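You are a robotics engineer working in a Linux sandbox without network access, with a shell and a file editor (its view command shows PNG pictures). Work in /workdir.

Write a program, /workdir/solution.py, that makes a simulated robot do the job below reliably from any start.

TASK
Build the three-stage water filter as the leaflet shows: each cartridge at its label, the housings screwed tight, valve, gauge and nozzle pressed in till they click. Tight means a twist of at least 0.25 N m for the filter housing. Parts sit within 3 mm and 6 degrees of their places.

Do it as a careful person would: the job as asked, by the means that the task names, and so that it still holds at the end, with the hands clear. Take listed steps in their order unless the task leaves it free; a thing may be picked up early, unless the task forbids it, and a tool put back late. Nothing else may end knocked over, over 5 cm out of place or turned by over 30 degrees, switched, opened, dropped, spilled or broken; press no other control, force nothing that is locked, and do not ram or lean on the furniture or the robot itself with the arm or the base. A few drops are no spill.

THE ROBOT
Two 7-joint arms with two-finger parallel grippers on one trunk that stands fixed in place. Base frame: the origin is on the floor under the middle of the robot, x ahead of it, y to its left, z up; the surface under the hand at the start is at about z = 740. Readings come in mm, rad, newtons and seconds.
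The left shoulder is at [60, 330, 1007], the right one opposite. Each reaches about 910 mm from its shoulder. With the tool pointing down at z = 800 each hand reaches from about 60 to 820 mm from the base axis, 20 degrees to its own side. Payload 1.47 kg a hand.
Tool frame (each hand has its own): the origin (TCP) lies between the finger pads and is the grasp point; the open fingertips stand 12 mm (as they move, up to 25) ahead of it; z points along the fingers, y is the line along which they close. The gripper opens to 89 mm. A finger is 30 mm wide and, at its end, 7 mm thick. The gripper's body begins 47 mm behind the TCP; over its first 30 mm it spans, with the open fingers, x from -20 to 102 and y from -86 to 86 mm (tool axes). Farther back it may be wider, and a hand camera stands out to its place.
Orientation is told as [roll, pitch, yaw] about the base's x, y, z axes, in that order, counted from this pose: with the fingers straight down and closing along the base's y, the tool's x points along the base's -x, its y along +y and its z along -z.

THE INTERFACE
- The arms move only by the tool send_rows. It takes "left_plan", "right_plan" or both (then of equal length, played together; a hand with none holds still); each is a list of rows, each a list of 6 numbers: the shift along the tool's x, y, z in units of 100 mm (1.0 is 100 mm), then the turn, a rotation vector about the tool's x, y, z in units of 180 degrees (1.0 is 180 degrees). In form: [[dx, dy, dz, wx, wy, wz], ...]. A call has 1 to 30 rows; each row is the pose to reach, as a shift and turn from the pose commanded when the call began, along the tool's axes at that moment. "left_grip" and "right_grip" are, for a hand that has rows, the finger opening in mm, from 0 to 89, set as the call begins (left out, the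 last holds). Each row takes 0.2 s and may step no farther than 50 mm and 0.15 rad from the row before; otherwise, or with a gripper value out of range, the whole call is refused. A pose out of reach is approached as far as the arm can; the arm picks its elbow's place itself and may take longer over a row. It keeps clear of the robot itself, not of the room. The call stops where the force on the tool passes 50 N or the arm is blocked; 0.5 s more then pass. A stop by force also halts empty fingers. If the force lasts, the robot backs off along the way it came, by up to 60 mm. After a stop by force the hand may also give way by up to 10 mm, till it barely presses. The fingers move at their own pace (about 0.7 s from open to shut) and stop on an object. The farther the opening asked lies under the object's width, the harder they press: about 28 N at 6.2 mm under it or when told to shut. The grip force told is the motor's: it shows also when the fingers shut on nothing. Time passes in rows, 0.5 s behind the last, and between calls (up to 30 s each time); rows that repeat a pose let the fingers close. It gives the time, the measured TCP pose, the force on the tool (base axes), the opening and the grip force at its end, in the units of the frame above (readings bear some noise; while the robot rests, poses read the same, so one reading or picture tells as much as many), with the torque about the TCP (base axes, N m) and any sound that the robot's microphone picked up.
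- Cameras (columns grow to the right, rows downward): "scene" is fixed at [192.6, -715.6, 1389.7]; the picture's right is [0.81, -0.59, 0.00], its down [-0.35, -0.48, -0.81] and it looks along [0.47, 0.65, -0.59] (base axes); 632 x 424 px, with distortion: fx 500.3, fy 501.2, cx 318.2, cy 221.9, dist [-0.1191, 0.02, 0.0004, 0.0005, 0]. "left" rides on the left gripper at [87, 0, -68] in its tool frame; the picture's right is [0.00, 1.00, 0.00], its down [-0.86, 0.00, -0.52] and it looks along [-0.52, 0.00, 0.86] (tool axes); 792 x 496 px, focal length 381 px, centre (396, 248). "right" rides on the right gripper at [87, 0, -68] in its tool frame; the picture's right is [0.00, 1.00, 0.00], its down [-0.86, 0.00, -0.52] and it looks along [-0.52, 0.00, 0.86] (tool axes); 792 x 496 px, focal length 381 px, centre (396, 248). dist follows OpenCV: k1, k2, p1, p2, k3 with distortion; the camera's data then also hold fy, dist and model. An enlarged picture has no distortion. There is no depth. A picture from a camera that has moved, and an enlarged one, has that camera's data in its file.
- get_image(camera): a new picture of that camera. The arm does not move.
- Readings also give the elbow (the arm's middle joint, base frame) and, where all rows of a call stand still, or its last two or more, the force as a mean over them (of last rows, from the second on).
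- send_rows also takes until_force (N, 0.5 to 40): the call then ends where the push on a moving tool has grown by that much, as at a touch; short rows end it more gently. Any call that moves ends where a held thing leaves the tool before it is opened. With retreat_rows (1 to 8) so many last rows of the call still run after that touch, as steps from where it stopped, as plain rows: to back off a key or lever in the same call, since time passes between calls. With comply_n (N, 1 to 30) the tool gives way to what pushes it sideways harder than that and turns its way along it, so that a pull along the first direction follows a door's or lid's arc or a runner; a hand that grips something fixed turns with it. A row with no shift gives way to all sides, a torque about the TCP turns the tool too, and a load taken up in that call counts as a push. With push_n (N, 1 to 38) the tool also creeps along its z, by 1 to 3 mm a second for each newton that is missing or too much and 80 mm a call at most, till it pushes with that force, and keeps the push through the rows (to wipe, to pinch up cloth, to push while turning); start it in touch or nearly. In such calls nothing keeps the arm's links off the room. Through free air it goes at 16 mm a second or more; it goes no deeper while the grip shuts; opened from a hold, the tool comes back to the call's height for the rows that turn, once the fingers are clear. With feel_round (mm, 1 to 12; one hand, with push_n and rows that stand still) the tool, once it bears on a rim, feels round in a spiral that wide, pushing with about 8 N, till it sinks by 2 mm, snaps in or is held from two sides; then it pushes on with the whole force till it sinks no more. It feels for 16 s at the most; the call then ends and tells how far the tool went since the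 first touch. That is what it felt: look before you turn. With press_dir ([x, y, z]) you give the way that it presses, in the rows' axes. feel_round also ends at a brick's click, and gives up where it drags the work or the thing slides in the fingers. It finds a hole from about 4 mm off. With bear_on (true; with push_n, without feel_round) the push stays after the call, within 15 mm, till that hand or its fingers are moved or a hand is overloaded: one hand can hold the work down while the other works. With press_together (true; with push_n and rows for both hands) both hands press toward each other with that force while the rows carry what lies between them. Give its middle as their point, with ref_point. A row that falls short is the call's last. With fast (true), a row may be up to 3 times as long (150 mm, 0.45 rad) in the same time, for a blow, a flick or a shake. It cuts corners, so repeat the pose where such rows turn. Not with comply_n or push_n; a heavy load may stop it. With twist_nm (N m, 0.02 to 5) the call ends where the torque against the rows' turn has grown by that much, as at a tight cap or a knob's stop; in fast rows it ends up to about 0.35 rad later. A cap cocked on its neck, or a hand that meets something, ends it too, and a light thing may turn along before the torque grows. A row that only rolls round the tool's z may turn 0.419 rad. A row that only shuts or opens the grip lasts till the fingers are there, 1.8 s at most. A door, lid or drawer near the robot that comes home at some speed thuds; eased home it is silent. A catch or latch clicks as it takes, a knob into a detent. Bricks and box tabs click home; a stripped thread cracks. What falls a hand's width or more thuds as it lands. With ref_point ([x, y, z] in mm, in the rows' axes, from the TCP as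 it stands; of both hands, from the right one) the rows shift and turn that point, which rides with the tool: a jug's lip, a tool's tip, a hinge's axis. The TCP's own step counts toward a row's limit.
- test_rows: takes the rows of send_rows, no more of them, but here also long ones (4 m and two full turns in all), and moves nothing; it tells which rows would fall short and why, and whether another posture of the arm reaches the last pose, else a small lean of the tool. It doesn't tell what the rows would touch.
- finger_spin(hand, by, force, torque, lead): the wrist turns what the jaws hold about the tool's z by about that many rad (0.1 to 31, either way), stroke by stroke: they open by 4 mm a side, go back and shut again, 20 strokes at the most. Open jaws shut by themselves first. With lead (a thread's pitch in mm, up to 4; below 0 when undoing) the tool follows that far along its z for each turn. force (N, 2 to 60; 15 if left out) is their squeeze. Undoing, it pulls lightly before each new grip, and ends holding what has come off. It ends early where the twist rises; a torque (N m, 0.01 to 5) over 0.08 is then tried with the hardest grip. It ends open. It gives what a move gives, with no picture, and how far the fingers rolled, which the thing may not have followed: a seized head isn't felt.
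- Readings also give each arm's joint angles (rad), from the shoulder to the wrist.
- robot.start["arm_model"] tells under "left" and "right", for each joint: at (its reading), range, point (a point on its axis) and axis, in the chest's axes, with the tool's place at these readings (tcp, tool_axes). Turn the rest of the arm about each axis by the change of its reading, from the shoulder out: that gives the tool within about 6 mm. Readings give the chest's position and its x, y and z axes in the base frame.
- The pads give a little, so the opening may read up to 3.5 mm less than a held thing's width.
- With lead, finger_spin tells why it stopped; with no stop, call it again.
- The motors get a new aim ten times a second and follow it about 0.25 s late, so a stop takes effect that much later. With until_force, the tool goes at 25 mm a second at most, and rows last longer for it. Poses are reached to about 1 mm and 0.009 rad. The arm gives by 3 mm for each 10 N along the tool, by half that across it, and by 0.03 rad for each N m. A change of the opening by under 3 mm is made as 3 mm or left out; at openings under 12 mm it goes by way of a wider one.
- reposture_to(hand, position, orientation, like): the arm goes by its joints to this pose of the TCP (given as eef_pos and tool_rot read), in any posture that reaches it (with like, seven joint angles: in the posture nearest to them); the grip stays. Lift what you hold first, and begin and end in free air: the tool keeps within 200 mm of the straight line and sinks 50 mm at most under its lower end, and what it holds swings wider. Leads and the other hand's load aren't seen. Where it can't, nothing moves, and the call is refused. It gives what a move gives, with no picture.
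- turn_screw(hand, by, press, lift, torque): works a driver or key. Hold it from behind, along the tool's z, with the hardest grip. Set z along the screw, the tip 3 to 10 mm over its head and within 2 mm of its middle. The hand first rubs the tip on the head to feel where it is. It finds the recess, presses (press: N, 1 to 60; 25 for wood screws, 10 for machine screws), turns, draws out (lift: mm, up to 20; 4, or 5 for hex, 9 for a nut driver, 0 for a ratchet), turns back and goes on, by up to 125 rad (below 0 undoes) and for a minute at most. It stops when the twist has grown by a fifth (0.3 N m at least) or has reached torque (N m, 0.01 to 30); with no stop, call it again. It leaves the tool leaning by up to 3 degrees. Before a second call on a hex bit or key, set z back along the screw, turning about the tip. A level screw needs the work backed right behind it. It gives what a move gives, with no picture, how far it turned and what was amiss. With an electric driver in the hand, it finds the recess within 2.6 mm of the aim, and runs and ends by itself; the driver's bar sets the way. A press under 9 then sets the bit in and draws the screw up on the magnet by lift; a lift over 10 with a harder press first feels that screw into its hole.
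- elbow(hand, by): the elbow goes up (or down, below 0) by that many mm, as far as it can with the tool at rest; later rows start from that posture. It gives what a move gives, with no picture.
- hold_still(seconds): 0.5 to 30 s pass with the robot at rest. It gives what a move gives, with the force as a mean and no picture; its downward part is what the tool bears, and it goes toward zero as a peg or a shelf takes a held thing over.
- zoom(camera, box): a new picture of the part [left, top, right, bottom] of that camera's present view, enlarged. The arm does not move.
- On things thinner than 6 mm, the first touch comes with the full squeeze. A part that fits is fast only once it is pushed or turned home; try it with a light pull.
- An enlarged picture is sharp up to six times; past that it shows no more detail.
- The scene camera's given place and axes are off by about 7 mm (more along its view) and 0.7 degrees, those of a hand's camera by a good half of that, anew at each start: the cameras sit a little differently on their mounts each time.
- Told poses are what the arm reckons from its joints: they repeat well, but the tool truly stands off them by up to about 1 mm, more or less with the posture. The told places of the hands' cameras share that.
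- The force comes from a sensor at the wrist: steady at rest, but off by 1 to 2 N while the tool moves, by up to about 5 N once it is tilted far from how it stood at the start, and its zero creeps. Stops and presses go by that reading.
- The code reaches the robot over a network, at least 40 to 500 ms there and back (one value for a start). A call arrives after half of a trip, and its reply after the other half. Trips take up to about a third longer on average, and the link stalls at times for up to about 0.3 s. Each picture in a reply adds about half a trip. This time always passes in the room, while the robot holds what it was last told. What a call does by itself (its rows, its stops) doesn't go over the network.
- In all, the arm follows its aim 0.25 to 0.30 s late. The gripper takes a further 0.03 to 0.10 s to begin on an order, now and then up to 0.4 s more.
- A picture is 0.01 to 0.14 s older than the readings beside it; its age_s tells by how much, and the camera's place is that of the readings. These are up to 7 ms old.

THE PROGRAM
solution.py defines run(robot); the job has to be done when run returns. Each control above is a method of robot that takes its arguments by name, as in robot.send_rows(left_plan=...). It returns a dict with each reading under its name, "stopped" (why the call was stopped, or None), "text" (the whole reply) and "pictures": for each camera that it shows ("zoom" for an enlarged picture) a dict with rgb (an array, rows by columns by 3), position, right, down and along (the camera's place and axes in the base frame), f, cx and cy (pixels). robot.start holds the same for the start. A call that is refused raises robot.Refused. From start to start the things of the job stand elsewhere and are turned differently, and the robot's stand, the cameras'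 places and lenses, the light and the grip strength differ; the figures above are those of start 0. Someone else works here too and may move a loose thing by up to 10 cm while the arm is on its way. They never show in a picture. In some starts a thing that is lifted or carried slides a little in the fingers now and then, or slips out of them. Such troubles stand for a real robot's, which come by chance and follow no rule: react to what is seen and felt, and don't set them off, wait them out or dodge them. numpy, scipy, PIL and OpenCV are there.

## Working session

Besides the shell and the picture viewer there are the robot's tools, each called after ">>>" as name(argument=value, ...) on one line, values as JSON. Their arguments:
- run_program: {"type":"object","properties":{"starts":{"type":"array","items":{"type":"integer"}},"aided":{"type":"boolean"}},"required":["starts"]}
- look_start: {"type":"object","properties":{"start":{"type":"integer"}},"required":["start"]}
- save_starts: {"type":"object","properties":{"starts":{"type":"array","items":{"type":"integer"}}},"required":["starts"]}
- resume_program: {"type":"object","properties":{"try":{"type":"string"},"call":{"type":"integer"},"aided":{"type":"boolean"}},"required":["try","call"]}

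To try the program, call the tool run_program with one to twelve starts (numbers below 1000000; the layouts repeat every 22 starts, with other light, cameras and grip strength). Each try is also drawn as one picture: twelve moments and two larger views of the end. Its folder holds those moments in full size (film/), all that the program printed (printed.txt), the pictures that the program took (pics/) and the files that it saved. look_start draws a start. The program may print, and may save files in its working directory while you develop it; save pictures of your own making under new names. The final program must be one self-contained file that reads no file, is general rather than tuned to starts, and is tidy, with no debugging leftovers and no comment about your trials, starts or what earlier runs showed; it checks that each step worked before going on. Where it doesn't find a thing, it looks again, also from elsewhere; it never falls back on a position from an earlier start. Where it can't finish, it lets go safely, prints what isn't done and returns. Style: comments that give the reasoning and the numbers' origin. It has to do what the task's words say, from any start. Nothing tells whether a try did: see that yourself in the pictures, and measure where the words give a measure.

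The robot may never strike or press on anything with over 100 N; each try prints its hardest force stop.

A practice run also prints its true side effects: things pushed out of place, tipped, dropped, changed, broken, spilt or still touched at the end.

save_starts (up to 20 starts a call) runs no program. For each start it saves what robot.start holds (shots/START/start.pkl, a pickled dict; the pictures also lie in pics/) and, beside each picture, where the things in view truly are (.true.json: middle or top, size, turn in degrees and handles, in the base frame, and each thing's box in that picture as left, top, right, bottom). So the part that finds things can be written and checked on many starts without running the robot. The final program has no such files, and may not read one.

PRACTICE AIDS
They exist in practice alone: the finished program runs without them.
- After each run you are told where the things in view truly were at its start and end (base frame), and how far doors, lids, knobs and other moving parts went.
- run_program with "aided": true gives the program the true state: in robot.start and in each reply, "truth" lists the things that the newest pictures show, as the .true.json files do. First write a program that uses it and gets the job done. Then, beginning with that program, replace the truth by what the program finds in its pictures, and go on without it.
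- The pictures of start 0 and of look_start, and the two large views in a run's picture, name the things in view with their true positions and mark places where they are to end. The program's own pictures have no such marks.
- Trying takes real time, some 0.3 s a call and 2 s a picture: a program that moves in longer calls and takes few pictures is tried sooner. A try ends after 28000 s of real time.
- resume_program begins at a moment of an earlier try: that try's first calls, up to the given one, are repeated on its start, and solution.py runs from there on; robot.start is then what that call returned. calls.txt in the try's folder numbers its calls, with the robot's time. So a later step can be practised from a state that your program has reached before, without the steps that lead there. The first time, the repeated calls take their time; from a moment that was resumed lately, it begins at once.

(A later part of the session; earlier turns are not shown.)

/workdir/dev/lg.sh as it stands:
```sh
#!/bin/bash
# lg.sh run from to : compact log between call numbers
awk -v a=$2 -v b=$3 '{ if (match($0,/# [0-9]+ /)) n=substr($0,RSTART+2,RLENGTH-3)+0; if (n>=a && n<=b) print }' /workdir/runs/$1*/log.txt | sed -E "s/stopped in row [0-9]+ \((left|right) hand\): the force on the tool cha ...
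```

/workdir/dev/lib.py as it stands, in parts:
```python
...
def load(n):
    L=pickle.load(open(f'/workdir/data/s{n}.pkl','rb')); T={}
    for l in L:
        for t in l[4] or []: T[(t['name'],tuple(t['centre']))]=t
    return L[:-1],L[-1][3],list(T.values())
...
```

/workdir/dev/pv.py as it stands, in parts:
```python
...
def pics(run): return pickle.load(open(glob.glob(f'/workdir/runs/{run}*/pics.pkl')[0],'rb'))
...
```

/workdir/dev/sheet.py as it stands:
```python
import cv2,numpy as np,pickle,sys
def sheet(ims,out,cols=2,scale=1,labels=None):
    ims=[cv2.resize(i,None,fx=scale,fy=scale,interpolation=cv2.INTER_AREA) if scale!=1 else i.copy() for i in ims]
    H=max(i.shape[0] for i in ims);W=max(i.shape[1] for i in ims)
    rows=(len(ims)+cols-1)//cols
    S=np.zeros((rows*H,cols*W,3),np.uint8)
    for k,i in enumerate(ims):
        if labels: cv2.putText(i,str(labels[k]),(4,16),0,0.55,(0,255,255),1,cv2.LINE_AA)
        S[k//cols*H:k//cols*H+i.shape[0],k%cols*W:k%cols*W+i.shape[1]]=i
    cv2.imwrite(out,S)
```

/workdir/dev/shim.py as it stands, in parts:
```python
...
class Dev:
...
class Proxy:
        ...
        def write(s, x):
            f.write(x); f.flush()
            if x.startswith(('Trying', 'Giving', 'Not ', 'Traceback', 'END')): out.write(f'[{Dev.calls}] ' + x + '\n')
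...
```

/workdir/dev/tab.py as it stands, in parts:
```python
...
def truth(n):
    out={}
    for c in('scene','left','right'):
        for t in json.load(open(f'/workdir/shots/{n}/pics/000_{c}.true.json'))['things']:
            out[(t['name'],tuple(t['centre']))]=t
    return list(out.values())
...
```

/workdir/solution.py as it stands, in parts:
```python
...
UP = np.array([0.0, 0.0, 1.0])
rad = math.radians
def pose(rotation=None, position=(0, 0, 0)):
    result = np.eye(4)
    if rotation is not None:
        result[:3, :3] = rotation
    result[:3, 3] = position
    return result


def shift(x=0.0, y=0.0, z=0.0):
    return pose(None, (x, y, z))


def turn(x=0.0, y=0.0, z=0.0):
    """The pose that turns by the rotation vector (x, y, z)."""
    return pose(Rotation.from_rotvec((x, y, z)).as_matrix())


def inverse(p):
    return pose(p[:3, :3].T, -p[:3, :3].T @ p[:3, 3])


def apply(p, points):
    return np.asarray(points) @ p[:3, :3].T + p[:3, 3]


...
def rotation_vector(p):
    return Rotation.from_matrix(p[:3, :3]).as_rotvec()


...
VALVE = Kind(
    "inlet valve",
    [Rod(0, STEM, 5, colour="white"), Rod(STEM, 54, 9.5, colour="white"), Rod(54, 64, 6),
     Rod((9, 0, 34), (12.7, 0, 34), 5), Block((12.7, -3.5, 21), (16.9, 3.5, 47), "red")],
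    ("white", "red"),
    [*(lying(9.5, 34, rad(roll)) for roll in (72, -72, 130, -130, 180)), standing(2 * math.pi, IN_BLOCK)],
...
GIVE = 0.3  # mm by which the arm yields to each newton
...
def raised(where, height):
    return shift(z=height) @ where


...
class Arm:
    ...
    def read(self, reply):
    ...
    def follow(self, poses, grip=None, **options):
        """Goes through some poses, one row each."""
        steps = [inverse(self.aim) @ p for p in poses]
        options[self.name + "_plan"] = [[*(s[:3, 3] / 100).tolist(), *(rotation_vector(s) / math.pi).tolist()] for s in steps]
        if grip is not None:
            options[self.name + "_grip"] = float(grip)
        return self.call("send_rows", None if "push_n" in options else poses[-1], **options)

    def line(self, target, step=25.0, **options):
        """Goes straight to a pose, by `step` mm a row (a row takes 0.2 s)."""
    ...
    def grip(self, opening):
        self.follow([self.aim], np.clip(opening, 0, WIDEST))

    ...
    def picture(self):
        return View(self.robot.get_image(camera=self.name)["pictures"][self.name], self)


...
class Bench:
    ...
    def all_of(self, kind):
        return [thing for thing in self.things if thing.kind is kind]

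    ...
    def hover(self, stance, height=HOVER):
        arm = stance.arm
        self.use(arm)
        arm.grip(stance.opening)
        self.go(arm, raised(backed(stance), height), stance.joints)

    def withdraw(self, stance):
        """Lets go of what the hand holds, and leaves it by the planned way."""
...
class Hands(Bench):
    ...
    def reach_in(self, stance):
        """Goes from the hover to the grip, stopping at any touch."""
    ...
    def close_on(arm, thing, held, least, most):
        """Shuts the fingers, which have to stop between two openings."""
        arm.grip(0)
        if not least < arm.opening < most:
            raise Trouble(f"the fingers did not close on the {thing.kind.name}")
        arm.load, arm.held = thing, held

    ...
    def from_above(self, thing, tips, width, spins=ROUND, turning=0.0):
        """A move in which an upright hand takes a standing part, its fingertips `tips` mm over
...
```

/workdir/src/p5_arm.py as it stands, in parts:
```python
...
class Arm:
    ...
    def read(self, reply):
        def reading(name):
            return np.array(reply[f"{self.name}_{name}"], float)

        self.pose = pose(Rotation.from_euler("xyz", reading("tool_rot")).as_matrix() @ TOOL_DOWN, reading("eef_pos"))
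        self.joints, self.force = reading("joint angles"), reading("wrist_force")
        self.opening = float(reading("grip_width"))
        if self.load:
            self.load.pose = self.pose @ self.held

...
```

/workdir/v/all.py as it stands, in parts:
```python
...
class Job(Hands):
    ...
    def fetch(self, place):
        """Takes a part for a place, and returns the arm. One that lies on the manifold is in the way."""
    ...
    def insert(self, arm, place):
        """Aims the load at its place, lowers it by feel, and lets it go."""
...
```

```bash
cd /workdir && dev/lg.sh 034 500 730 | cut -c1-220 | head -150
```

```text
# 500 1308s R send 1 [ 639.8 -118.1 910.8] F [0.4 0.9 0.4] w 0.0 
== 12 inlet valve call 500 t 1308 cpu 97
> take inlet valve
 > come_to inlet valve
 # 501 1310s R send 1 [ 639.8 -118.2 926.2] F [0.2 0.8 0.3] w 0.0 
 # 504 1317s L send 1 {g: 40.01} [ 249.9 480.2 1129.8] F [ 0. 0. -0.1] w 40.2 
 # 507 1323s L send 3 [429.9 8.4 838.8] F [ 1.3 -3. -0.6] Tz 0.24 w 40.2 
 # 508 picture 85 left come_to
 < come_to left lean 50/40 cost 0.3 w 26 o 40 back 0/0 err [-0.1 -0.1 0.3] tilt 90/90 yaw -128/-128.0
 # 509 1330s L send 28 {u: 5} [429.2 8. 768.8] F [ 1.3 -2.7 -0.7] Tz 0.21 w 40.2 
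 # 510 1332s L send 1 {g: 0.0} [429.2 8. 768.9] F [ 1.3 -2.4 -0.6] Tz 0.2 w 26.2 
 # 511 1334s L send 10 {u: 14} [429.1 8.4 799.1] F [ 1.2 -2.8 -1. ] Tz 0.23 w 26.2 
> insert inlet valve
 # 512 1336s L send 5 [428.9 8. 904. ] F [ 1.4 -2.8 -0.8] Tz 0.2 w 26.2 
 # 516 1344s L send 3 [628.7 150.2 859.8] F [-1.4 -0.3 1. ] Tz 0.13 w 26.2 
 # 517 picture 86 left insert
 > measure_load
 < measure_load [612.7 138.1 813.4] share 0.31 err [ 2.6 2. -0.6] tilt 0/2 yaw -56/32.0
 > mouth inlet valve
 < mouth [ 0.7 0.5 46.9]
 # 518 1346s L send 1 [629.5 150.4 841.9] F [-1.4 -0.1 1.3] Tz 0.15 w 26.2 
 # 519 picture 87 left insert
 > measure_load
 < measure_load [609.8 134.3 796.1] share 0.46 err [-0.2 -0.7 0.1] tilt 2/2 yaw -54/32.0
 > mouth inlet valve
 < mouth [ 0.8 0.7 46.8]
 # 520 1348s L send 1 [631.9 153.7 841.9] F [-1.3 0. 0.8] Tz 0.13 w 26.2 
 # 521 picture 88 left insert
 > measure_load
 < measure_load [613.5 138.3 795.5] share 0.44 err [-1.1 -1.5 0.5] tilt 0/0 yaw -52/32.0
 > mouth inlet valve
 < mouth [ 0.6 0.5 46.8]
 # 522 1350s L send 1 [631.4 154. 837.2] F [-1.1 0.3 0.8] Tz 0.15 w 26.2 
 > lower
 # 523 1352s L send 9 {u: 3.5} [631.6 153.9 832.6] F [-1.3 -0.1 1.1] Tz 0.14 w 26.2 TOUCH
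 # 524 1353s L send 5 {u: 3.5} [631.6 153.9 832.6] F [-1.3 -0.2 1. ] Tz 0.14 w 26.2 TOUCH
 # 525 1360s L send 2 {'push_n': 9, 'feel_round': 4} [628.4 151.7 827.7] F [-1.2 0.1 2.8] Tz 0.11 w 26.2 stopped in row 2 (left hand): it sank and bears again, or is held from two sides
 # 526 1361s L send 1 [628.1 151.4 830.1] F [-1.4 0.1 0.6] Tz 0.14 w 26.2 
 # 527 1362s L send 5 {u: 3.5} [628.4 151.4 829.3] F [-1.5 -0.1 1.5] Tz 0.13 w 26.2 TOUCH
 # 528 1364s L send 4 {u: 3.5} [628.4 151.4 829.1] F [-1.7 -0.4 1.6] Tz 0.12 w 26.2 TOUCH
 # 529 1365s L send 1 [628.4 151.4 829.2] F [-1.6 -0.3 1.4] Tz 0.12 w 26.2 
 # 530 1366s L send 1 {g: 41.2} [628.4 151.4 829.1] F [-1.6 -0.1 0.5] Tz 0.14 w 41.3 
 # 531 1369s L send 7 [628.1 151.7 899.6] F [-1.2 -0.1 0.6] Tz 0.11 w 41.3 
 # 532 picture 89 left insert
 > see_in_place inlet valve inlet valve
 < see_in_place merit 0.13 err [ 0.8 -0.5 -2.5] tilt 0/2 yaw -68/32.0
> turn_and_press inlet valve
 # 533 1371s L send 1 {g: 26.0} [628.2 151.6 899.4] F [-1.3 -0.2 0.8] Tz 0.12 w 26.2 
 # 535 1377s L send 18 {u: 5} [612.9 138.2 862.5] F [-0.1 -0.2 0.2] w 26.2 
 # 536 1379s L send 1 {g: 0.0} [612.7 138.3 862.8] F [-1.2 0.1 1.1] w 11.9 
 # 537 1382s L send 13 [612.1 138. 862.8] F [-0.2 -0.2 0.6] w 11.9 
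 # 538 1384s L send 13 [612.7 138.1 863.5] F [0.9 1.2 2. ] w 11.9 ['left hand out of reach, approached as far as the arm can: row 8 (row 8: joint 7 at its end (1 is at the shoulder); short by 0.0 mm and 0.087 rad)']
 # 539 1386s L send 13 [612.7 138.2 863.5] F [1. 1. 2.6] w 11.9 ['left hand out of reach, approached as far as the arm can: row 1 (row 1: joint 7 at its end (1 is at the shoulder); short by 0.0 mm and 0.105 rad)']
 > press
 # 540 1387s L send 1 [612.8 138.2 863.2] F [0. 0.8 4.1] w 11.9 
 # 541 1388s L send 1 [612.8 138.2 862.7] F [-0.5 0.8 6.4] w 11.9 
 # 542 1389s L send 1 [612.9 138.1 862.3] F [-0.8 0.9 8.1] w 11.9 
 # 543 1390s L send 1 [613.3 138.1 861.8] F [-0.9 1. 9.5] w 11.9 
 # 544 1391s L send 1 [613.1 138.2 861.5] F [-0.5 0. 10.5] w 11.9 
 # 545 1392s L send 1 [613. 138.2 861.4] F [-0.7 -0.2 12.2] w 11.9 
 # 546 1393s L send 1 [613.8 138.3 857.5] F [-0.2 0.6 8.8] w 11.9 
 # 547 1394s L send 1 [613.5 138.3 857.5] F [ 0.1 0.7 11. ] w 11.9 
 # 548 1395s L send 1 [613.6 138.4 857.5] F [-0.8 -0.1 12.7] w 11.9 
 # 549 1396s L send 1 [613.6 138.3 857.4] F [-0.5 0.5 15.5] w 11.9 
 # 550 1397s L send 1 [613.8 138.2 857.4] F [-0.4 0.7 16.6] w 11.9 
 # 551 1398s L send 1 [614.1 138. 857.2] F [-1. 0.7 19.4] w 11.9 
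 # 552 1400s L send 1 [614.1 138.2 857.1] F [-0.1 0.2 20.6] w 11.9 
 # 553 1401s L send 1 [614.4 137.6 856.8] F [-2.1 0.5 23.6] Tz 0.05 w 11.9 
 # 554 1402s L send 1 [614.3 137.7 856.8] F [-1.4 0.2 25.1] Tz 0.05 w 11.9 
 # 555 1403s L send 1 [614.4 137.8 856.7] F [-1.7 0.2 26.3] Tz 0.05 w 11.9 
 # 556 1404s L send 1 [614.6 137.8 856.5] F [-2.4 0.1 29. ] Tz 0.06 w 11.9 
 # 557 1405s L send 1 [614.8 137.9 856.4] F [-3.1 0.1 30.9] Tz 0.05 w 11.9 
 # 558 1406s L send 1 [614.9 137.9 856.3] F [-3.7 0.2 32.3] Tz 0.05 w 11.9 
 # 559 1407s L send 1 [614.9 138.2 856.3] F [-4.6 0.2 35.2] Tz 0.06 w 11.9 
 # 560 1408s L send 1 [614.9 138.2 856.3] F [-3.8 1.2 36.4] Tz 0.06 w 11.9 
 # 561 1409s L send 1 [615. 138.2 856.2] F [-4.9 1.1 39.4] Tz 0.07 w 11.9 
 # 562 1410s L send 1 [615. 138.2 856.2] F [-5.5 1. 41. ] Tz 0.06 w 11.9 
 # 563 1411s L send 1 [615.2 138.2 856.1] F [-6.1 1.5 43.7] Tz 0.07 w 11.9 
 # 564 1412s L send 1 [615.2 138.2 856.1] F [-6.9 1.5 45.1] Tz 0.07 w 11.9 
 # 565 1414s L send 1 [615.2 138.4 856. ] F [-5.8 1. 47.7] Tz 0.05 w 11.9 
 # 566 1414s L send 1 [615.2 138.5 855.9] F [-5.7 1.2 47.7] Tz 0.05 w 11.9 
 # 567 1416s L send 1 [615.1 138.3 856.1] F [-6.3 0.7 4.1] Tz 0.07 w 11.9 stopped in row 1 (left hand): the force on the tool passed its limit at 50 N (the readings are from after the stop)
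Trying again, as stopped in row 1 (left hand): the force on the tool passed its limit at 50 N (the readings are from after the stop)
> recover
 # 568 1417s L send 1 {g: 25.9} [614.8 138.1 856.2] F [-0.1 -0.1 0.1] w 25.5 ['stops so far: 1, the hardest at 50 N']
 # 573 1428s L send 1 {g: 89.0} [665.4 52.1 980.3] F [-0.1 -0.3 -0.2] w 88.9 ['stops so far: 1, the hardest at 50 N']
 > take_stock
 < take_stock missing []
> turn_and_press inlet valve
 # 583 1443s L send 1 {g: 26.0} [615.1 238.2 980.3] F [-0.1 -0.3 -0.1] w 25.9 ['stops so far: 1, the hardest at 50 N']
 # 586 1454s L send 18 {u: 5} [615.7 138.5 855.6] F [ 0.1 -0.3 0.2] w 25.9 ['stops so far: 1, the hardest at 50 N']
 # 587 1456s L send 1 {g: 0.0} [616.2 138.7 857.2] F [0.2 0.3 2.5] w 11.9 ['stops so far: 1, the hardest at 50 N']
 # 588 1459s L send 12 [613.6 136.5 857.9] F [-2.2 -1.5 3. ] Tz 0.05 w 11.5 ['left hand out of reach, approached as far as the arm can: row 11 (row 11: joint 7 at its end (1 is at the shoulder); short by 0.0 mm and 0.07 
 # 589 1460s L send 12 [613.6 136.8 858. ] F [-1.7 -1.3 3. ] w 11.9 ['left hand out of reach, approached as far as the arm can: row 1 (row 1: joint 7 at its end (1 is at the shoulder); short by 0.0 mm and 0.105 rad)', 's
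 # 590 1461s L send 12 [613.7 136.8 858. ] F [-1.8 -1.4 3. ] w 11.9 ['left hand out of reach, approached as far as the arm can: row 1 (row 1: joint 7 at its end (1 is at the shoulder); short by 0.0 mm and 0.122 rad)', 's
 > press
 # 591 1462s L send 1 [613.7 136.8 858. ] F [-2. -1. 4.7] w 11.9 ['stops so far: 1, the hardest at 50 N']
 # 592 1463s L send 1 [613.8 136.7 858. ] F [-2.7 -0.4 7.7] w 11.9 ['stops so far: 1, the hardest at 50 N']
 # 593 1464s L send 1 [614. 136.6 857.9] F [-2.6 -0.7 9. ] w 11.9 ['stops so far: 1, the hardest at 50 N']
 # 594 1465s L send 1 [614.7 136.2 857.5] F [-2.3 -0.5 11.4] w 11.9 ['stops so far: 1, the hardest at 50 N']
 # 595 1466s L send 1 [614.8 136.1 857.3] F [-2.1 -0.7 12.6] w 11.9 ['stops so far: 1, the hardest at 50 N']
 # 596 1467s L send 1 [615.2 136.1 857.1] F [-2.5 -1.1 14. ] w 11.9 ['stops so far: 1, the hardest at 50 N']
 # 597 1468s L send 1 [615.4 135.2 857. ] F [-2.2 -0.7 16.7] w 11.9 ['stops so far: 1, the hardest at 50 N']
 # 598 1469s L send 1 [615.4 135.4 856.8] F [-2.6 -1.1 18.2] w 11.9 ['stops so far: 1, the hardest at 50 N']
 # 599 1470s L send 1 [615.4 135.3 856.6] F [-2.7 -1.2 19.6] w 11.9 ['stops so far: 1, the hardest at 50 N']
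 # 600 1472s L send 1 [615.5 135.3 856.6] F [-3.1 -0.9 21.3] w 11.9 ['stops so far: 1, the hardest at 50 N']
 # 601 1473s L send 1 [615.8 135.2 856.2] F [-3.6 -0.4 24. ] w 11.9 ['stops so far: 1, the hardest at 50 N']
 # 602 1474s L send 1 [615.9 135. 856.2] F [-4.3 0.1 25.7] w 11.9 ['stops so far: 1, the hardest at 50 N']
 # 603 1475s L send 1 [616. 134.9 856. ] F [-4.8 0.6 28.6] w 11.9 ['stops so far: 1, the hardest at 50 N']
 # 604 1476s L send 1 [615.8 134.7 855.8] F [-4.1 -0.5 29.2] w 11.9 ['stops so far: 1, the hardest at 50 N']
 # 605 1477s L send 1 [615.9 134.6 855.8] F [-5.8 1.6 31.8] w 11.9 ['stops so far: 1, the hardest at 50 N']
 # 606 1478s L send 1 [615.8 134.5 855.7] F [-4.8 0.4 34. ] w 11.9 ['stops so far: 1, the hardest at 50 N']
 # 607 1479s L send 1 [615.9 134.4 855.6] F [-5.1 0.7 35.1] w 11.9 ['stops so far: 1, the hardest at 50 N']
 # 608 1480s L send 1 [616.1 134.3 855.5] F [-5.4 1.1 36.8] w 11.9 ['stops so far: 1, the hardest at 50 N']
 # 609 1481s L send 1 [616.1 134.2 855.4] F [-6.3 2.2 40. ] w 11.9 ['stops so far: 1, the hardest at 50 N']
 # 610 1482s L send 1 [616.2 134.3 855.3] F [-6.7 2.7 41.6] w 11.9 ['stops so far: 1, the hardest at 50 N']
 # 611 1483s L send 1 [616.2 134.1 855.2] F [-7.4 3.4 44.5] w 11.9 ['stops so far: 1, the hardest at 50 N']
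 # 612 1484s L send 1 [616.4 134. 855.1] F [-8.5 2.7 46. ] w 11.9 ['stops so far: 1, the hardest at 50 N']
 # 613 1486s L send 1 [616.5 133.9 855.1] F [-8.9 3.2 47.6] w 11.9 ['stops so far: 1, the hardest at 50 N']
 # 614 1487s L send 1 [616.1 134.1 855.3] F [-5.6 2.5 2.9] w 11.9 stopped in row 1 (left hand): the force on the tool passed its limit at 50 N (the readings are from after the stop)
Trying again, as stopped in row 1 (left hand): the force on the tool passed its limit at 50 N (the readings are from after the stop)
> recover
 # 615 1489s L send 1 {g: 25.9} [615.8 134.1 855.4] F [ 0.1 -0.4 0. ] w 25.5 ['stops so far: 2, the hardest at 50 N']
 # 620 1498s L send 1 {g: 89.0} [665.9 47.4 979.7] F [-0.1 -0.3 -0.1] w 88.9 ['stops so far: 2, the hardest at 50 N']
 > take_stock
 < take_stock missing []
> turn_and_press inlet valve
 # 630 1513s L send 1 {g: 26.0} [616.4 234.2 980.1] F [-0.1 -0.4 0.2] w 25.9 ['stops so far: 2, the hardest at 50 N']
 # 632 1520s L send 18 {u: 5} [616. 133.8 854.8] F [-0.1 -0.3 0. ] w 25.9 ['stops so far: 2, the hardest at 50 N']
 # 633 1521s L send 1 {g: 0.0} [616.5 133.1 857.5] F [-0.5 -0.6 3.2] w 11.9 ['stops so far: 2, the hardest at 50 N']
 # 634 1524s L send 10 [616.3 137.1 857.7] F [-1.4 3.3 4. ] w 11.5 ['stops so far: 2, the hardest at 50 N']
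 # 635 1525s L send 10 [616.1 136. 858.1] F [-1.2 4.1 4.4] w 11.9 ['left hand out of reach, approached as far as the arm can: row 2 (row 2: joint 7 at its end (1 is at the shoulder); short by 1.0 mm and 0.105 rad)', 'sto
 # 636 1526s L send 10 [616.1 136. 858.1] F [-1.5 4. 4.6] w 11.9 ['left hand out of reach, approached as far as the arm can: row 1 (row 1: joint 7 at its end (1 is at the shoulder); short by 0.0 mm and 0.105 rad)', 'stop
 > press
 # 637 1527s L send 1 [616. 136.1 858.1] F [-0.6 3.7 5.4] w 11.9 ['stops so far: 2, the hardest at 50 N']
 # 638 1528s L send 1 [615.9 136.1 858. ] F [-1.3 3.6 8.3] w 11.9 ['stops so far: 2, the hardest at 50 N']
 # 639 1529s L send 1 [616.2 135.9 858. ] F [-2.2 3.9 10.9] w 11.9 ['stops so far: 2, the hardest at 50 N']
 # 640 1530s L send 1 [616.2 136. 857.9] F [-2.2 3.6 12.5] w 11.9 ['stops so far: 2, the hardest at 50 N']
 # 641 1531s L send 1 [616.2 136. 857.7] F [-2.7 3.6 14. ] w 11.9 ['stops so far: 2, the hardest at 50 N']
 # 642 1532s L send 1 [616.7 135.9 857.4] F [-3. 3.7 16.8] w 11.9 ['stops so far: 2, the hardest at 50 N']
 # 643 1534s L send 1 [616.8 135.9 857.2] F [-3.5 3.7 18.3] w 11.9 ['stops so far: 2, the hardest at 50 N']
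 # 644 1535s L send 1 [617. 136. 857.] F [-3.9 3.8 19.8] w 11.9 ['stops so far: 2, the hardest at 50 N']
 # 645 1536s L send 1 [617.1 136.3 856.7] F [-4.3 4. 22.7] w 11.9 ['stops so far: 2, the hardest at 50 N']
 # 646 1537s L send 1 [617.5 136.4 856.5] F [-4.5 4. 24.2] w 11.9 ['stops so far: 2, the hardest at 50 N']
 # 647 1538s L send 1 [617.5 136.4 856.5] F [-4.5 5. 25.9] w 11.9 ['stops so far: 2, the hardest at 50 N']
 # 648 1539s L send 1 [617.7 136.2 856.2] F [-4.8 5. 28.5] w 11.9 ['stops so far: 2, the hardest at 50 N']
 # 649 1540s L send 1 [617.5 136.4 855.8] F [-3.6 4.1 29.5] w 11.9 ['stops so far: 2, the hardest at 50 N']
 # 650 1541s L send 1 [617.9 136.4 855.8] F [-4.9 5. 31.7] w 11.9 ['stops so far: 2, the hardest at 50 N']
 # 651 1542s L send 1 [617.7 137.8 852. ] F [-6.9 6.7 28.8] w 11.5 ['heard: snap', 'stops so far: 2, the hardest at 50 N']
 # 652 1546s L send 18 [614.3 132.1 852.9] F [-12.2 3.4 3.9] Tz 0.17 w 12.2 ['stops so far: 2, the hardest at 50 N']
```

```bash
cd /workdir && dev/lg.sh 034 651 900 | sed -E "s/\[?'stops so far[^']*'\]?//" | grep -v " send 1 \[" | cut -c1-200 | head -70; python3 - <<'E'
import pickle,glob
P=pickle.load(open(glob.glob('/workdir/runs/034*/pics.pkl')[0],'rb'))
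for i,p in enumerate(P[85:],85):
    t=[x for x in (p['truth'] or []) if x['name']=='inlet valve']
    if t: print(i,p['call'],p['where'],t[0]['centre'],t[0]['yaw'],t[0]['tilt'])
E
```

```text
 # 652 1546s L send 18 [614.3 132.1 852.9] F [-12.2 3.4 3.9] Tz 0.17 w 12.2 
 # 653 1548s L send 1 {g: 26.0} [614.7 131.6 853. ] F [-0.3 -0.3 0. ] w 25.5 
 # 654 1550s L send 7 [615.7 130. 921.7] F [-0.3 -0.5 -0.2] w 25.5 
 # 655 picture 98 left turn_and_press
 > see_in_place inlet valve inlet valve
 < see_in_place merit 0.06 err [-0.6 0.9 -1. ] tilt 0/3 yaw -57/36.0
> turn_and_press inlet valve
 # 656 1552s L send 1 {g: 26.0} [615.7 130.1 921.5] F [-0.2 -0.6 -0.1] w 25.5 
 # 659 1562s L send 18 {u: 5} [612.5 137.9 852.9] F [-0.3 -0.1 0.2] w 25.5 
 # 660 1563s L send 1 {g: 0.0} [612.3 137.9 852.8] F [-0.4 -0.2 0.4] w 11.9 
 # 661 1566s L send 12 [612.2 138.3 852.7] F [-0.5 -0.1 0.3] w 11.9 
 # 662 1569s L send 12 [612.1 137.7 853.1] F [-1.6 1.1 0.6] Tz 0.06 w 11.9 ['left hand out of reach, approached as far as the arm can: row 9 (row 9: joint 7 at its end (1 is at the shoulder); short by
 # 663 1570s L send 12 [612.1 138.2 853.2] F [-0.4 0.6 0.1] w 11.9 ['left hand out of reach, approached as far as the arm can: row 1 (row 1: joint 7 at its end (1 is at the shoulder); short by 0.0 mm 
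 > press
 # 687 1599s L send 16 [612. 136.9 851.5] F [-0.1 0.1 0.6] Tz 0.09 w 11.9 
 # 688 1600s L send 1 {g: 26.0} [612. 136.9 851.4] F [-0.1 -0.3 -0.1] w 25.5 
 # 689 1602s L send 7 [612.3 137.2 921.8] F [-0.2 -0.3 -0.2] w 25.5 
 # 690 picture 99 left turn_and_press
 > see_in_place inlet valve inlet valve
 < see_in_place merit 0.45 err [-0.9 -1.3 -0. ] tilt 0/1 yaw -62/61.0
> turn_and_press inlet valve
 # 691 1604s L send 1 {g: 26.0} [612.2 137. 921.6] F [-0.1 -0.3 0. ] w 25.5 
 # 694 1613s L send 18 {u: 5} [612.7 137.7 853.1] F [-0.2 -0.2 0.2] w 25.5 
 # 695 1615s L send 1 {g: 0.0} [612.7 137.9 853. ] F [-0.2 0.1 0.1] w 11.5 
 # 696 1618s L send 12 [612.3 138.5 852.8] F [-0.3 -0.2 0.1] w 11.5 
 # 697 1621s L send 12 [612.3 138.3 852.9] F [-0.6 0. 0.1] w 11.5 
 # 698 1624s L send 12 [612.2 138. 853.7] F [-1.1 1.6 1.4] Tz 0.06 w 11.5 ['left hand out of reach, approached as far as the arm can: row 9 (row 9: joint 7 at its end (1 is at the shoulder); short by 
 > press
Trying again, as stopped in row 1 (left hand): the force on the tool passed its limit at 51 N (the readings are from after the stop)
> recover
 # 723 1651s L send 1 {g: 25.5} [613.4 138. 851.8] F [ 0. -0.4 -0.3] w 25.5 
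 # 728 1662s L send 1 {g: 89.0} [663.6 51.7 980.1] F [-0.2 0. -0.1] w 88.9 
 > take_stock
 < take_stock missing []
> turn_and_press inlet valve
 # 738 1677s L send 1 {g: 26.0} [613.8 237.9 980.2] F [ 0. -0.2 -0.1] w 25.9 
 # 741 1688s L send 18 {u: 5} [613.7 138. 851.8] F [-0.2 -0.2 -0.1] w 25.5 
 # 742 1689s L send 1 {g: 0.0} [613.7 138.3 852.3] F [-0.7 0.4 1.1] w 11.9 
 # 743 1691s L send 5 [613.3 138.7 852.3] F [-1.7 0.7 0.6] w 11.9 
 > press
Trying again, as stopped in row 1 (left hand): the force on the tool passed its limit at 51 N (the readings are from after the stop)
> recover
 # 763 1713s L send 1 {g: 26.2} [614.3 137.4 852. ] F [-0.3 -0.2 0. ] w 25.5 
 # 764 1715s L send 2 [615. 136.8 896.5] F [ 0. -0.2 -0.4] w 25.5 
 # 766 1719s L send 1 {g: 89.0} [664.8 50.6 980.1] F [-0.2 0. -0.1] w 88.5 
 > take_stock
 < take_stock missing []
> turn_and_press inlet valve
 # 776 1733s L send 1 {g: 26.0} [614.4 237.3 979.7] F [ 0. -0.1 0. ] w 25.5 
 # 779 1745s L send 18 {u: 5} [614.5 137.4 852. ] F [-0.1 0. 0.1] w 25.5 
 # 780 1746s L send 1 {g: 0.0} [614.5 137.4 852.2] F [ 0. -0.2 0.1] w 11.5 
 > press
Trying again, as stopped in row 1 (left hand): the force on the tool passed its limit at 51 N (the readings are from after the stop)
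> recover
 # 800 1768s L send 1 {g: 25.5} [615.2 137.3 852.2] F [ 0. -0.2 -0.2] w 25.5 
 # 801 1770s L send 2 [616.1 137.4 896.3] F [-0.4 -0.3 -0.4] w 25.5 
 # 803 1774s L send 1 {g: 89.0} [665. 50.6 980.6] F [-0.1 0.1 -0.3] w 88.9 
 > take_stock
 < take_stock missing []
> turn_and_press inlet valve
 # 813 1789s L send 1 {g: 26.0} [615.6 237.3 980.1] F [-0.2 -0.2 -0.2] w 25.9 
 # 816 1800s L send 18 {u: 5} [615.8 137.1 852.3] F [-0.3 0. 0. ] w 25.5 
 # 817 1802s L send 1 {g: 0.0} [615.6 137.4 852.5] F [-0.8 0.6 0.9] Tz 0.05 w 11.5 
 > press
Trying again, as stopped in row 1 (left hand): the force on the tool passed its limit at 52 N (the readings are from after the stop)
> recover
 # 838 1825s L send 1 {g: 25.5} [616. 136.9 852.3] F [-0.1 0.1 -0.2] w 25.5 
 # 839 1826s L send 2 [617.8 137.1 896.3] F [ 0. -0.3 -0.2] w 25.5 
 # 841 1831s L send 1 {g: 89.0} [666.3 50.1 980.3] F [-0.2 0.1 -0.3] w 88.5 
 > take_stock
85 508 come_to [440.0, 0.0, 748.0] -128.0 90
86 517 insert [612.0, 133.0, 846.0] 32.0 2
87 519 insert [613.0, 133.0, 828.0] 32.0 2
88 521 insert [617.0, 137.0, 827.0] 32.0 0
89 532 insert [613.0, 135.0, 816.0] 32.0 2
90 574 pictures_from [615.0, 141.0, 809.0] 157.0 3
91 577 pictures_from [615.0, 141.0, 809.0] 157.0 3
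92 580 pictures_from [615.0, 141.0, 809.0] 157.0 3
93 582 pictures_from [615.0, 141.0, 809.0] 157.0 3
94 621 pictures_from [616.0, 137.0, 808.0] 85.0 2
95 624 pictures_from [616.0, 137.0, 808.0] 85.0 2
96 627 pictures_from [616.0, 137.0, 808.0] 85.0 2
97 629 pictures_from [616.0, 137.0, 808.0] 85.0 2
98 655 turn_and_press [615.0, 134.0, 805.0] 36.0 3
99 690 turn_and_press [615.0, 136.0, 804.0] 61.0 1
100 729 pictures_from [609.0, 138.0, 804.0] -91.0 2
101 732 pictures_from [609.0, 138.0, 804.0] -91.0 2
102 735 pictures_from [609.0, 138.0, 804.0] -91.0 2
103 737 pictures_from [609.0, 138.0, 804.0] -91.0 2
104 767 pictures_from [610.0, 136.0, 805.0] -62.0 3
105 770 pictures_from [610.0, 136.0, 805.0] -62.0 3
106 773 pictures_from [610.0, 136.0, 805.0] -62.0 3
107 775 pictures_from [610.0, 136.0, 805.0] -62.0 3
108 804 pictures_from [610.0, 136.0, 805.0] -62.0 3
109 807 pictures_from [610.0, 136.0, 805.0] -62.0 3
110 810 pictures_from [610.0, 136.0, 805.0] -62.0 3
111 812 pictures_from [610.0, 136.0, 805.0] -62.0 3
112 842 pictures_from [610.0, 136.0, 805.0] -63.0 3
113 845 pictures_from [610.0, 136.0, 805.0] -63.0 3
114 848 pictures_from [610.0, 136.0, 805.0] -63.0 3
115 850 pictures_from [610.0, 136.0, 805.0] -63.0 3
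116 880 pictures_from [610.0, 136.0, 805.0] -63.0 3
117 883 pictures_from [610.0, 136.0, 805.0] -63.0 3
118 886 pictures_from [610.0, 136.0, 805.0] -63.0 3
119 888 pictures_from [610.0, 136.0, 805.0] -63.0 3
```

```bash
cd /workdir && cat dev/pv.py && python3 dev/pv.py 034 88:3 89:4 
```

```text
"""pv.py run idx[:zoom] ... : overlays of the beliefs after each picture"""
exec(open('/workdir/dev/lib.py').read())
KINDS={k.name:k for k in [MANIFOLD,*STOCK]}
def pics(run): return pickle.load(open(glob.glob(f'/workdir/runs/{run}*/pics.pkl')[0],'rb'))
def view_of(P,mounting=None):
    a=FakeArm(P['arm']); a.pose,a.opening,a.mounting=P['pose'],P['opening'],P['mounting'] if mounting is None else mounting; p=dict(P['pic']); p['rgb']=cv2.imdecode(p['rgb'],1)
    v=View(p,a); v.rgb=p['rgb']; return v
def things_of(P,key='after'):
    out=[]
    for k,p,f in P.get(key) or P['before']: t=Thing(KINDS[k],p); t.fitted=f; out.append(t)
    return out
if __name__=='__main__':
    L=pics(sys.argv[1]); ims=[]; raw='raw' in sys.argv; lab=[a for a in sys.argv[2:] if a!='raw']
    for a in lab:
        P=L[int(a.split(':')[0])]; v=view_of(P); T=[] if raw else things_of(P)
        if ':' in a:
            z=int(a.split(':')[1]); im=draw(v,T,None,z); cx,cy=(int(x) for x in (a.split(':')[2:] or (396,300)))
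            im=im[max(0,cy*z-248):cy*z+248,max(0,cx*z-396):cx*z+396]
        else: im=draw(v,T)
        ims.append(im)
    sheet(ims,'/workdir/v/a.png',cols=2,labels=lab)
```

View /workdir/v/a.png

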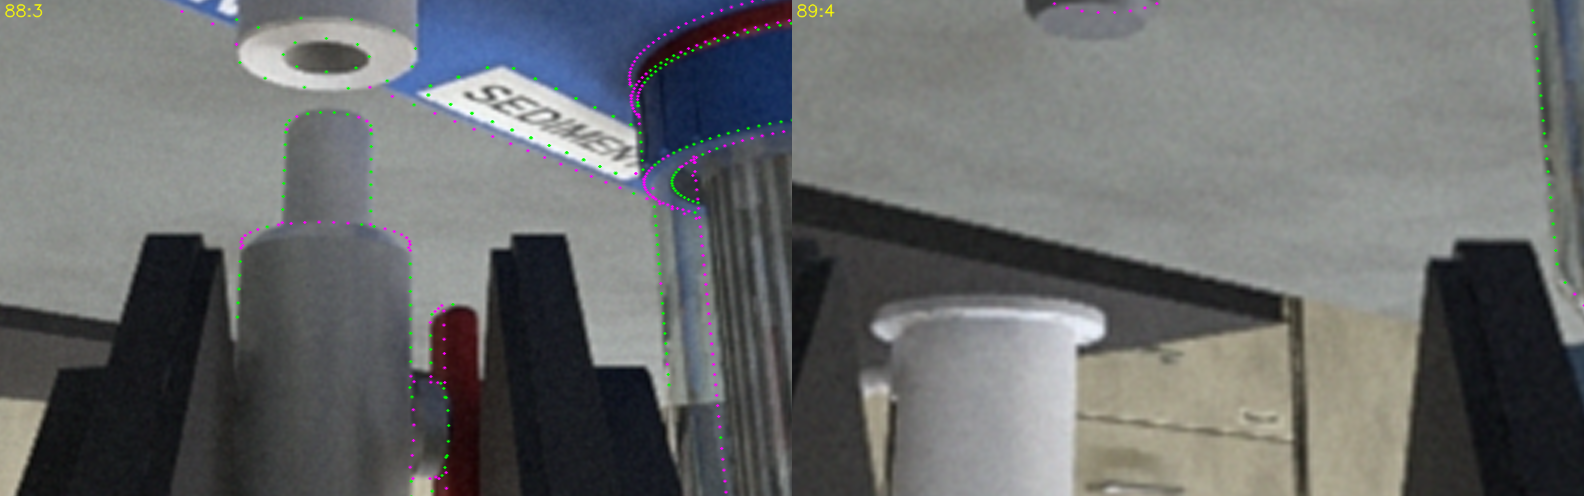

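```bash
cd /workdir && cat dev/build.py dev/lib.py; ls runs/034*/ | head -40; grep '^==' runs/034*/log.txt; tail -5 runs/034*/calls.txt | cut -c1-200
```

```text
import sys,glob
a=dict(x.split('=') for x in sys.argv[1:] if '=' in x)
s=''.join(open(p).read() for p in sorted(glob.glob('/workdir/src/p*.py')))
if 'final' not in sys.argv:
    s+=f"\nRESUME={a.get('resume')!r}\nUNTIL={a.get('until',99)}\n"+open('/workdir/dev/shim.py').read()
compile(s,'solution.py','exec'); open('/workdir/solution.py','w').write(s); print(len(s.split('\n')),'lines')
import sys,pickle,time,glob,os
sys.path.insert(0,'/workdir/dev')
from sheet import sheet
PARTS=sorted(glob.glob('/workdir/src/p*.py'))
exec(compile(''.join(open(p).read() for p in PARTS),'/workdir/v/all.py','exec')); open('/workdir/v/all.py','w').write(''.join(open(p).read() for p in PARTS))
np.set_printoptions(precision=2,suppress=True,linewidth=170)
def load(n):
    L=pickle.load(open(f'/workdir/data/s{n}.pkl','rb')); T={}
    for l in L:
        for t in l[4] or []: T[(t['name'],tuple(t['centre']))]=t
    return L[:-1],L[-1][3],list(T.values())
class FakeArm:
    def __init__(s,h): s.name=h; s.mounting=np.eye(4)
def views_of(L):
    arms={h:FakeArm(h) for h in('left','right')}; V=[]
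    for tag,h,p,r,_ in L:
        a=arms[h]; a.pose=pose(Rotation.from_euler('xyz',r[h+'_tool_rot']).as_matrix()@TOOL_DOWN,r[h+'_eef_pos']); a.opening=r[h+'_grip_width']
        v=View(p,a); v.tag=tag; v.rgb=p['rgb']; V.append(v)
    return arms,V
def draw(v,things,crop=None,zoom=1):
    im=np.ascontiguousarray(v.rgb[...,::-1]).copy()
    if zoom!=1: im=cv2.resize(im,None,fx=zoom,fy=zoom,interpolation=cv2.INTER_CUBIC)
    for t in things:
        e=Edges(t,v,[o for o in things if o is not t]); d,w=e.nearest(3)
        for u,dd,ww in zip(e.pixels,d,w):
            u=(u+.5)*zoom-.5; cv2.circle(im,(int(u[0]*16),int(u[1]*16)),14,(0,255,0) if ww>.4 and abs(dd)<1.5 else (255,0,255),-1,cv2.LINE_AA,4)
    if crop is not None:
        c=(v.project(np.array([crop[0]]))[0][0]*zoom).astype(int); h=crop[1]
        im=cv2.copyMakeBorder(im,2*h,2*h,2*h,2*h,0); c=np.clip(c,-h,np.array(v.size)*zoom+h-1).astype(int)+2*h; im=im[c[1]-h:c[1]+h,c[0]-h:c[0]+h].copy()
    return im
calls.txt
film
film.png
log.txt
pics
pics.pkl
printed.txt
solution.py
state133.pkl
state170.pkl
state192.pkl
state220.pkl
state245.pkl
state270.pkl
state296.pkl
state359.pkl
state381.pkl
state416.pkl
state456.pkl
state48.pkl
state500.pkl
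state97.pkl
==  0 seal ring call 48 t 80 cpu 37
==  1 seal ring call 97 t 205 cpu 42
==  2 seal ring call 133 t 272 cpu 46
==  call 170 t 341 cpu 49
==  3 core tube call 192 t 403 cpu 60
==  4 core tube call 220 t 460 cpu 65
==  5 core tube call 245 t 524 cpu 68
==  6 sediment cartridge call 270 t 574 cpu 69
==  7 carbon cartridge call 296 t 638 cpu 71
==  8 resin cartridge call 359 t 786 cpu 85
==  9 filter housing call 381 t 838 cpu 88
==  10 filter housing call 416 t 982 cpu 91
==  11 filter housing call 456 t 1140 cpu 95
==  12 inlet valve call 500 t 1308 cpu 97
911 1935.2 s send_rows
912 1936.4 s send_rows
913 1938.2 s send_rows
914 1941.2 s reposture_to
915 1943.3 s reposture_to
```

```bash
cd /workdir && cat > dev/build.py <<'E'
import sys,glob
a=dict(x.split('=') for x in sys.argv[1:] if '=' in x)
s=''.join(open(p).read() for p in sorted(glob.glob('/workdir/src/p*.py')))
if 'final' not in sys.argv:
    res=a.get('resume')
    if res and ':' in res:
        r,c=res.split(':'); res=glob.glob(f'/workdir/runs/{r}*/state{c}.pkl')[0]
    s+=f"\nRESUME={res!r}\nUNTIL={a.get('until',99)}\n"+open('/workdir/dev/shim.py').read()
    if 'exp' in a: s+=open(f"/workdir/dev/{a['exp']}.py").read()+"\nJob.build=experiment\n"
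compile(s,'solution.py','exec'); open('/workdir/solution.py','w').write(s); print(len(s.split('\n')),'lines')
E
cat > dev/x1.py <<'E'
def experiment(s):
    place=s.places[12]; v=s.all_of(VALVE)[0]; v.pose=raised(place.frame,44)@turn(z=rad(122)); v.fitted=True; place.thing=v
    move=s.from_above(v,57,12); arm=move.pick.arm
    s.hover(move.pick,45); s.reach_in(move.pick); s.close_on(arm,v,move.grip.held,8,16)
    def rd():
        r=arm.robot._r.hold_still(seconds=0.5); return np.array(r['left_wrist_force']),np.array(r['left_ft_torque'])
    F0,T0=rd(); p0=arm.pose.copy(); print('END0',F0,T0)
    for i in range(40):
        F,T=rd(); F=F-F0; T=T-T0
        r=arm.pose[:3,3]-apply(place.frame,(0,0,41)); M=T*1000+np.cross(r,F)
        lat=np.array([M[1],-M[0],0])/r[2]
        print('press',i,arm.pose[:3,3],'rot',1000*rotation_vector(arm.pose@inverse(p0)),'F',F,'T',T*1000,'lat',lat)
        if arm.clicks or F[2]>44: break
        arm.follow([shift(*(0.15*lat-GIVE*min(6,46-F[2])*UP))@arm.aim])
    arm.line(arm.pose); s.withdraw(move.pick); arm.picture(); print(Dev.truth.get('inlet valve'))
    raise KeyboardInterrupt
E
python3 dev/build.py resume=034:500 exp=x1
```

```text
2094 lines
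```

>>> resume_program(try="034_start0", call=532, aided=true)

```text
start 0: the program ran to its end; ended at 1386 s after 7 calls; force stops 0; side effects: none; picture: runs/035_start0/film.png
truly, at the start (base frame, mm): seal ring middle [507.0, -322.0, 760.0], turned -82.0 degrees; core tube middle [540.0, -414.0, 790.0], turned -103.0 degrees; sediment cartridge middle [763.0, 261.0, 776.0], turned -169.0 degrees; seal ring middle [596.0, -309.0, 760.0], turned -82.0 degrees; core tube middle [588.0, -425.0, 790.0], turned -103.0 degrees; carbon cartridge middle [810.0, 196.0, 776.0], turned -28.0 degrees; seal ring middle [685.0, -296.0, 760.0], turned -82.0 degrees; core tube middle [637.0, -436.0, 790.0], turned -103.0 degrees; resin cartridge middle [635.0, 271.0, 776.0], turned -55.0 degrees; filter housing middle [549.0, 388.0, 767.0], turned 31.0 degrees; filter housing middle [526.0, 243.0, 787.0], turned -114.0 degrees; filter housing middle [735.0, 376.0, 767.0], turned 156.0 degrees; inlet valve middle [786.0, 50.0, 748.0], turned 143.0 degrees; pressure gauge middle [884.0, -150.0, 762.0], turned -117.0 degrees; outlet nozzle middle [886.0, -254.0, 747.0], turned -96.0 degrees; seal holder middle [596.0, -309.0, 750.0], turned -82.0 degrees
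truly, at the end (base frame, mm): seal ring middle [641.0, 58.0, 772.0], turned -143.0 degrees; sediment cartridge middle [641.0, 58.0, 820.0], turned -136.0 degrees; seal ring middle [640.0, -30.0, 772.0], turned -48.0 degrees; carbon cartridge middle [641.0, -30.0, 820.0], turned -16.0 degrees; seal ring middle [640.0, -117.0, 772.0], turned -152.0 degrees; resin cartridge middle [641.0, -118.0, 820.0], turned 18.0 degrees; filter housing middle [640.0, -30.0, 821.0], turned 42.0 degrees; filter housing middle [640.0, 58.0, 821.0], turned 91.0 degrees; filter housing middle [640.0, -118.0, 821.0], turned 26.0 degrees; inlet valve middle [581.0, 184.0, 748.0], turned -86.0 degrees; pressure gauge middle [884.0, -150.0, 762.0], turned -117.0 degrees; outlet nozzle middle [886.0, -254.0, 747.0], turned -96.0 degrees
[504] Giving up, as the fingers did not close on the inlet valve. Not fitted:
[507] END calls 507 t 1386 cpu 1 pics 0
```

```bash
cd /workdir && cat runs/035*/log.txt | cut -c1-250; cat runs/035*/calls.txt | tail -12; sed -n 528,535p runs/034*/calls.txt
```

```text
# 501 1371s L send 1 {'left_grip': 26.0} [628.2 152.1 898.7] F [-1.4 -0.2  0.7] Tz 0.12 w 26.2  
# 502 1373s L repo   [612.5 137.7 911.3] F [-0.1 -0.4  0.3] Tz 0.02 w 26.2  
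# 503 1378s L send 18 {'until_force': 5} [612.5 137.7 865.4] F [-0.1 -0.1  0.1] Tz 0.03 w 26.2  
# 504 1379s L send 1 {'left_grip': 0.0} [612.4 137.7 865.4] F [-0.1 -0.1  0.2] Tz 0.03 w 0.0  
Giving up, as the fingers did not close on the inlet valve. Not fitted: inlet valve, pressure gauge, outlet nozzle
# 505 1381s L send 2  [612.4 137.6 895.9] F [ 0.  -0.1  0. ] Tz 0.02 w 0.0  
# 506 1383s L repo   [ 486.7  401.4 1064.9] F [-0.1 -0.2  0.1] Tz 0.02 w 0.0  
# 507 1386s L repo   [ 249.9  479.3 1130. ] F [ 0.1 -0.1 -0.2] Tz 0.02 w 0.0  
END calls 507 t 1386 cpu 1 pics 0
528 1364.4 s send_rows
529 1365.7 s send_rows
530 1368.0 s send_rows
531 1368.3 s get_image
532 1370.3 s send_rows
533 1371.4 s send_rows
534 1373.4 s reposture_to
535 1377.9 s send_rows
536 1379.4 s send_rows
537 1380.7 s send_rows
538 1383.1 s reposture_to
539 1385.6 s reposture_to
528 1365.2 s send_rows
529 1366.4 s send_rows
530 1368.7 s send_rows
531 1369.0 s get_image
532 1371.0 s send_rows
533 1372.8 s reposture_to
534 1377.3 s send_rows
535 1378.6 s send_rows
```

View /workdir/runs/035_start0/film.png

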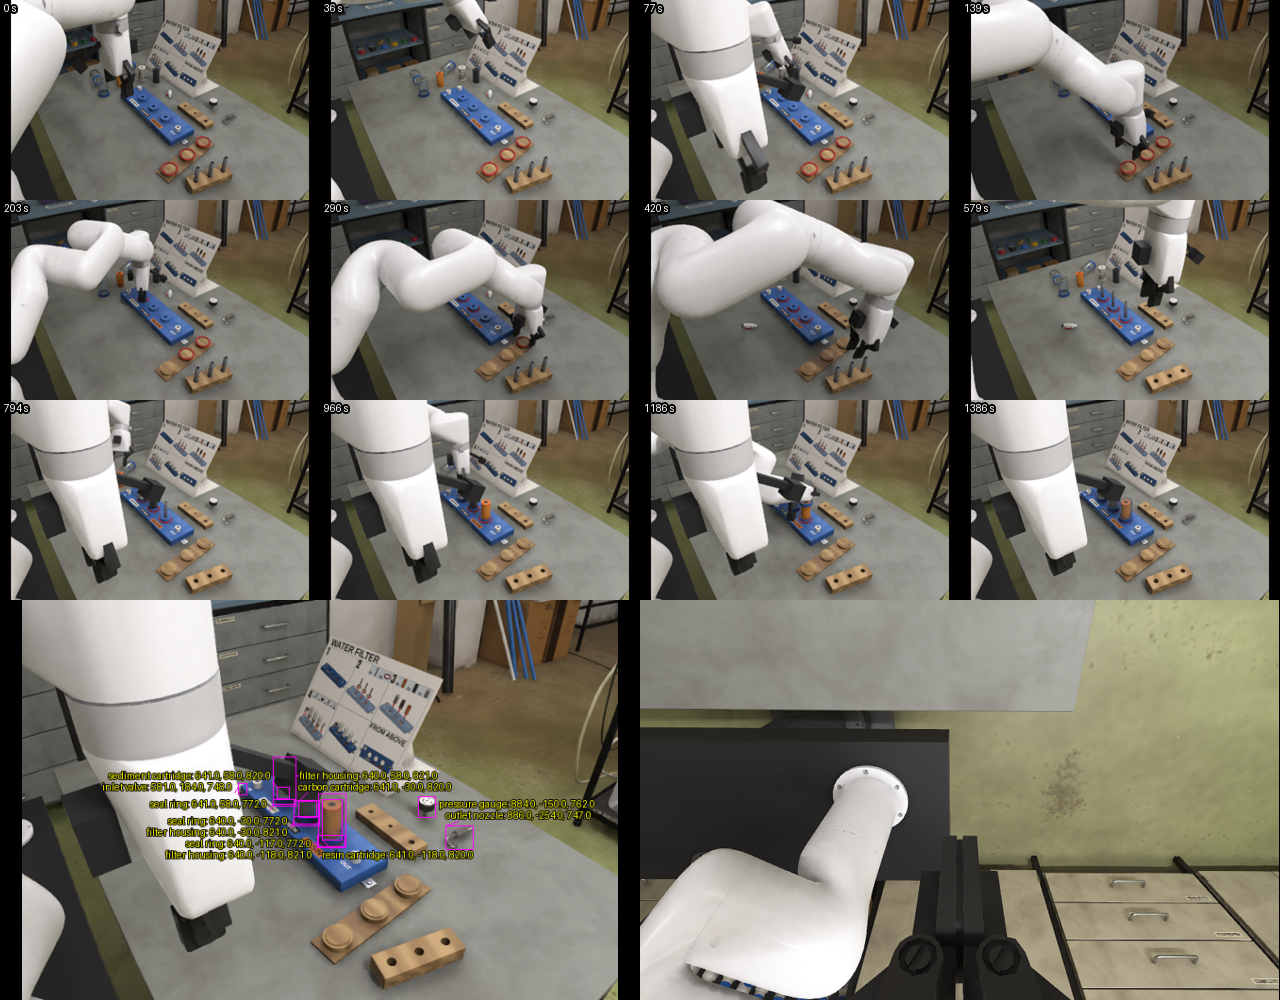

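```bash
cd /workdir && sed -i 's/self.joints, self.force = reading("joint angles"), reading("wrist_force")/self.joints, self.force, self.torque = reading("joint angles"), reading("wrist_force"), reading("ft_torque")/' src/p5_arm.py && cat > dev/x1.py <<'E'
def servo(arm, stem, F0, T0, most, floor=0):
    p0=arm.pose.copy(); c=arm.clicks
    for i in range(30):
        F,T=arm.force-F0,(arm.torque-T0)*1000
        T=T-np.cross(stem-arm.pose[:3,3],F[2]*UP)
        print('press',i,arm.pose[:3,3],'foot',round(arm.load.pose[2,3],1),'rot',1000*rotation_vector(arm.pose@inverse(p0)),'F',F,'T',T)
        if arm.clicks>c or F[2]>most or arm.load.pose[2,3]<floor: break
        d=0.15*F*(1,1,0)-GIVE*min(6,most+2-F[2])*UP
        a=arm.aim.copy(); a[:3,3]+=d; a[:3,:3]=turn(*0.02e-3*T*(1,1,0))[:3,:3]@a[:3,:3]
        arm.follow([a])
def experiment(s):
    place=s.places[12]
    def lower(arm,height,way):
        F0,T0=arm.force,arm.torque
        Job.lower(arm,height,way); arm.picture(); print(Dev.truth.get('inlet valve'))
        servo(arm,apply(place.frame,(0,0,42)),F0,T0,18); arm.picture(); print(Dev.truth.get('inlet valve'))
        arm.line(raised(arm.aim,GIVE*(arm.force-F0)[2]))
    s.lower=lower
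    arm=s.fetch(place); s.insert(arm,place); print(Dev.truth.get('inlet valve')); v=place.thing
    move=s.from_above(v,55,12); arm=move.pick.arm
    s.hover(move.pick,45); s.reach_in(move.pick); F0,T0=arm.force,arm.torque; s.close_on(arm,v,move.grip.held,8,16)
    servo(arm,apply(place.frame,(0,0,42)),F0,T0,42)
    arm.line(raised(arm.aim,GIVE*(arm.force-F0)[2])); s.withdraw(move.pick); arm.picture(); print(Dev.truth.get('inlet valve'))
    raise KeyboardInterrupt
E
python3 dev/build.py resume=034:500 exp=x1
```

```text
2102 lines
```

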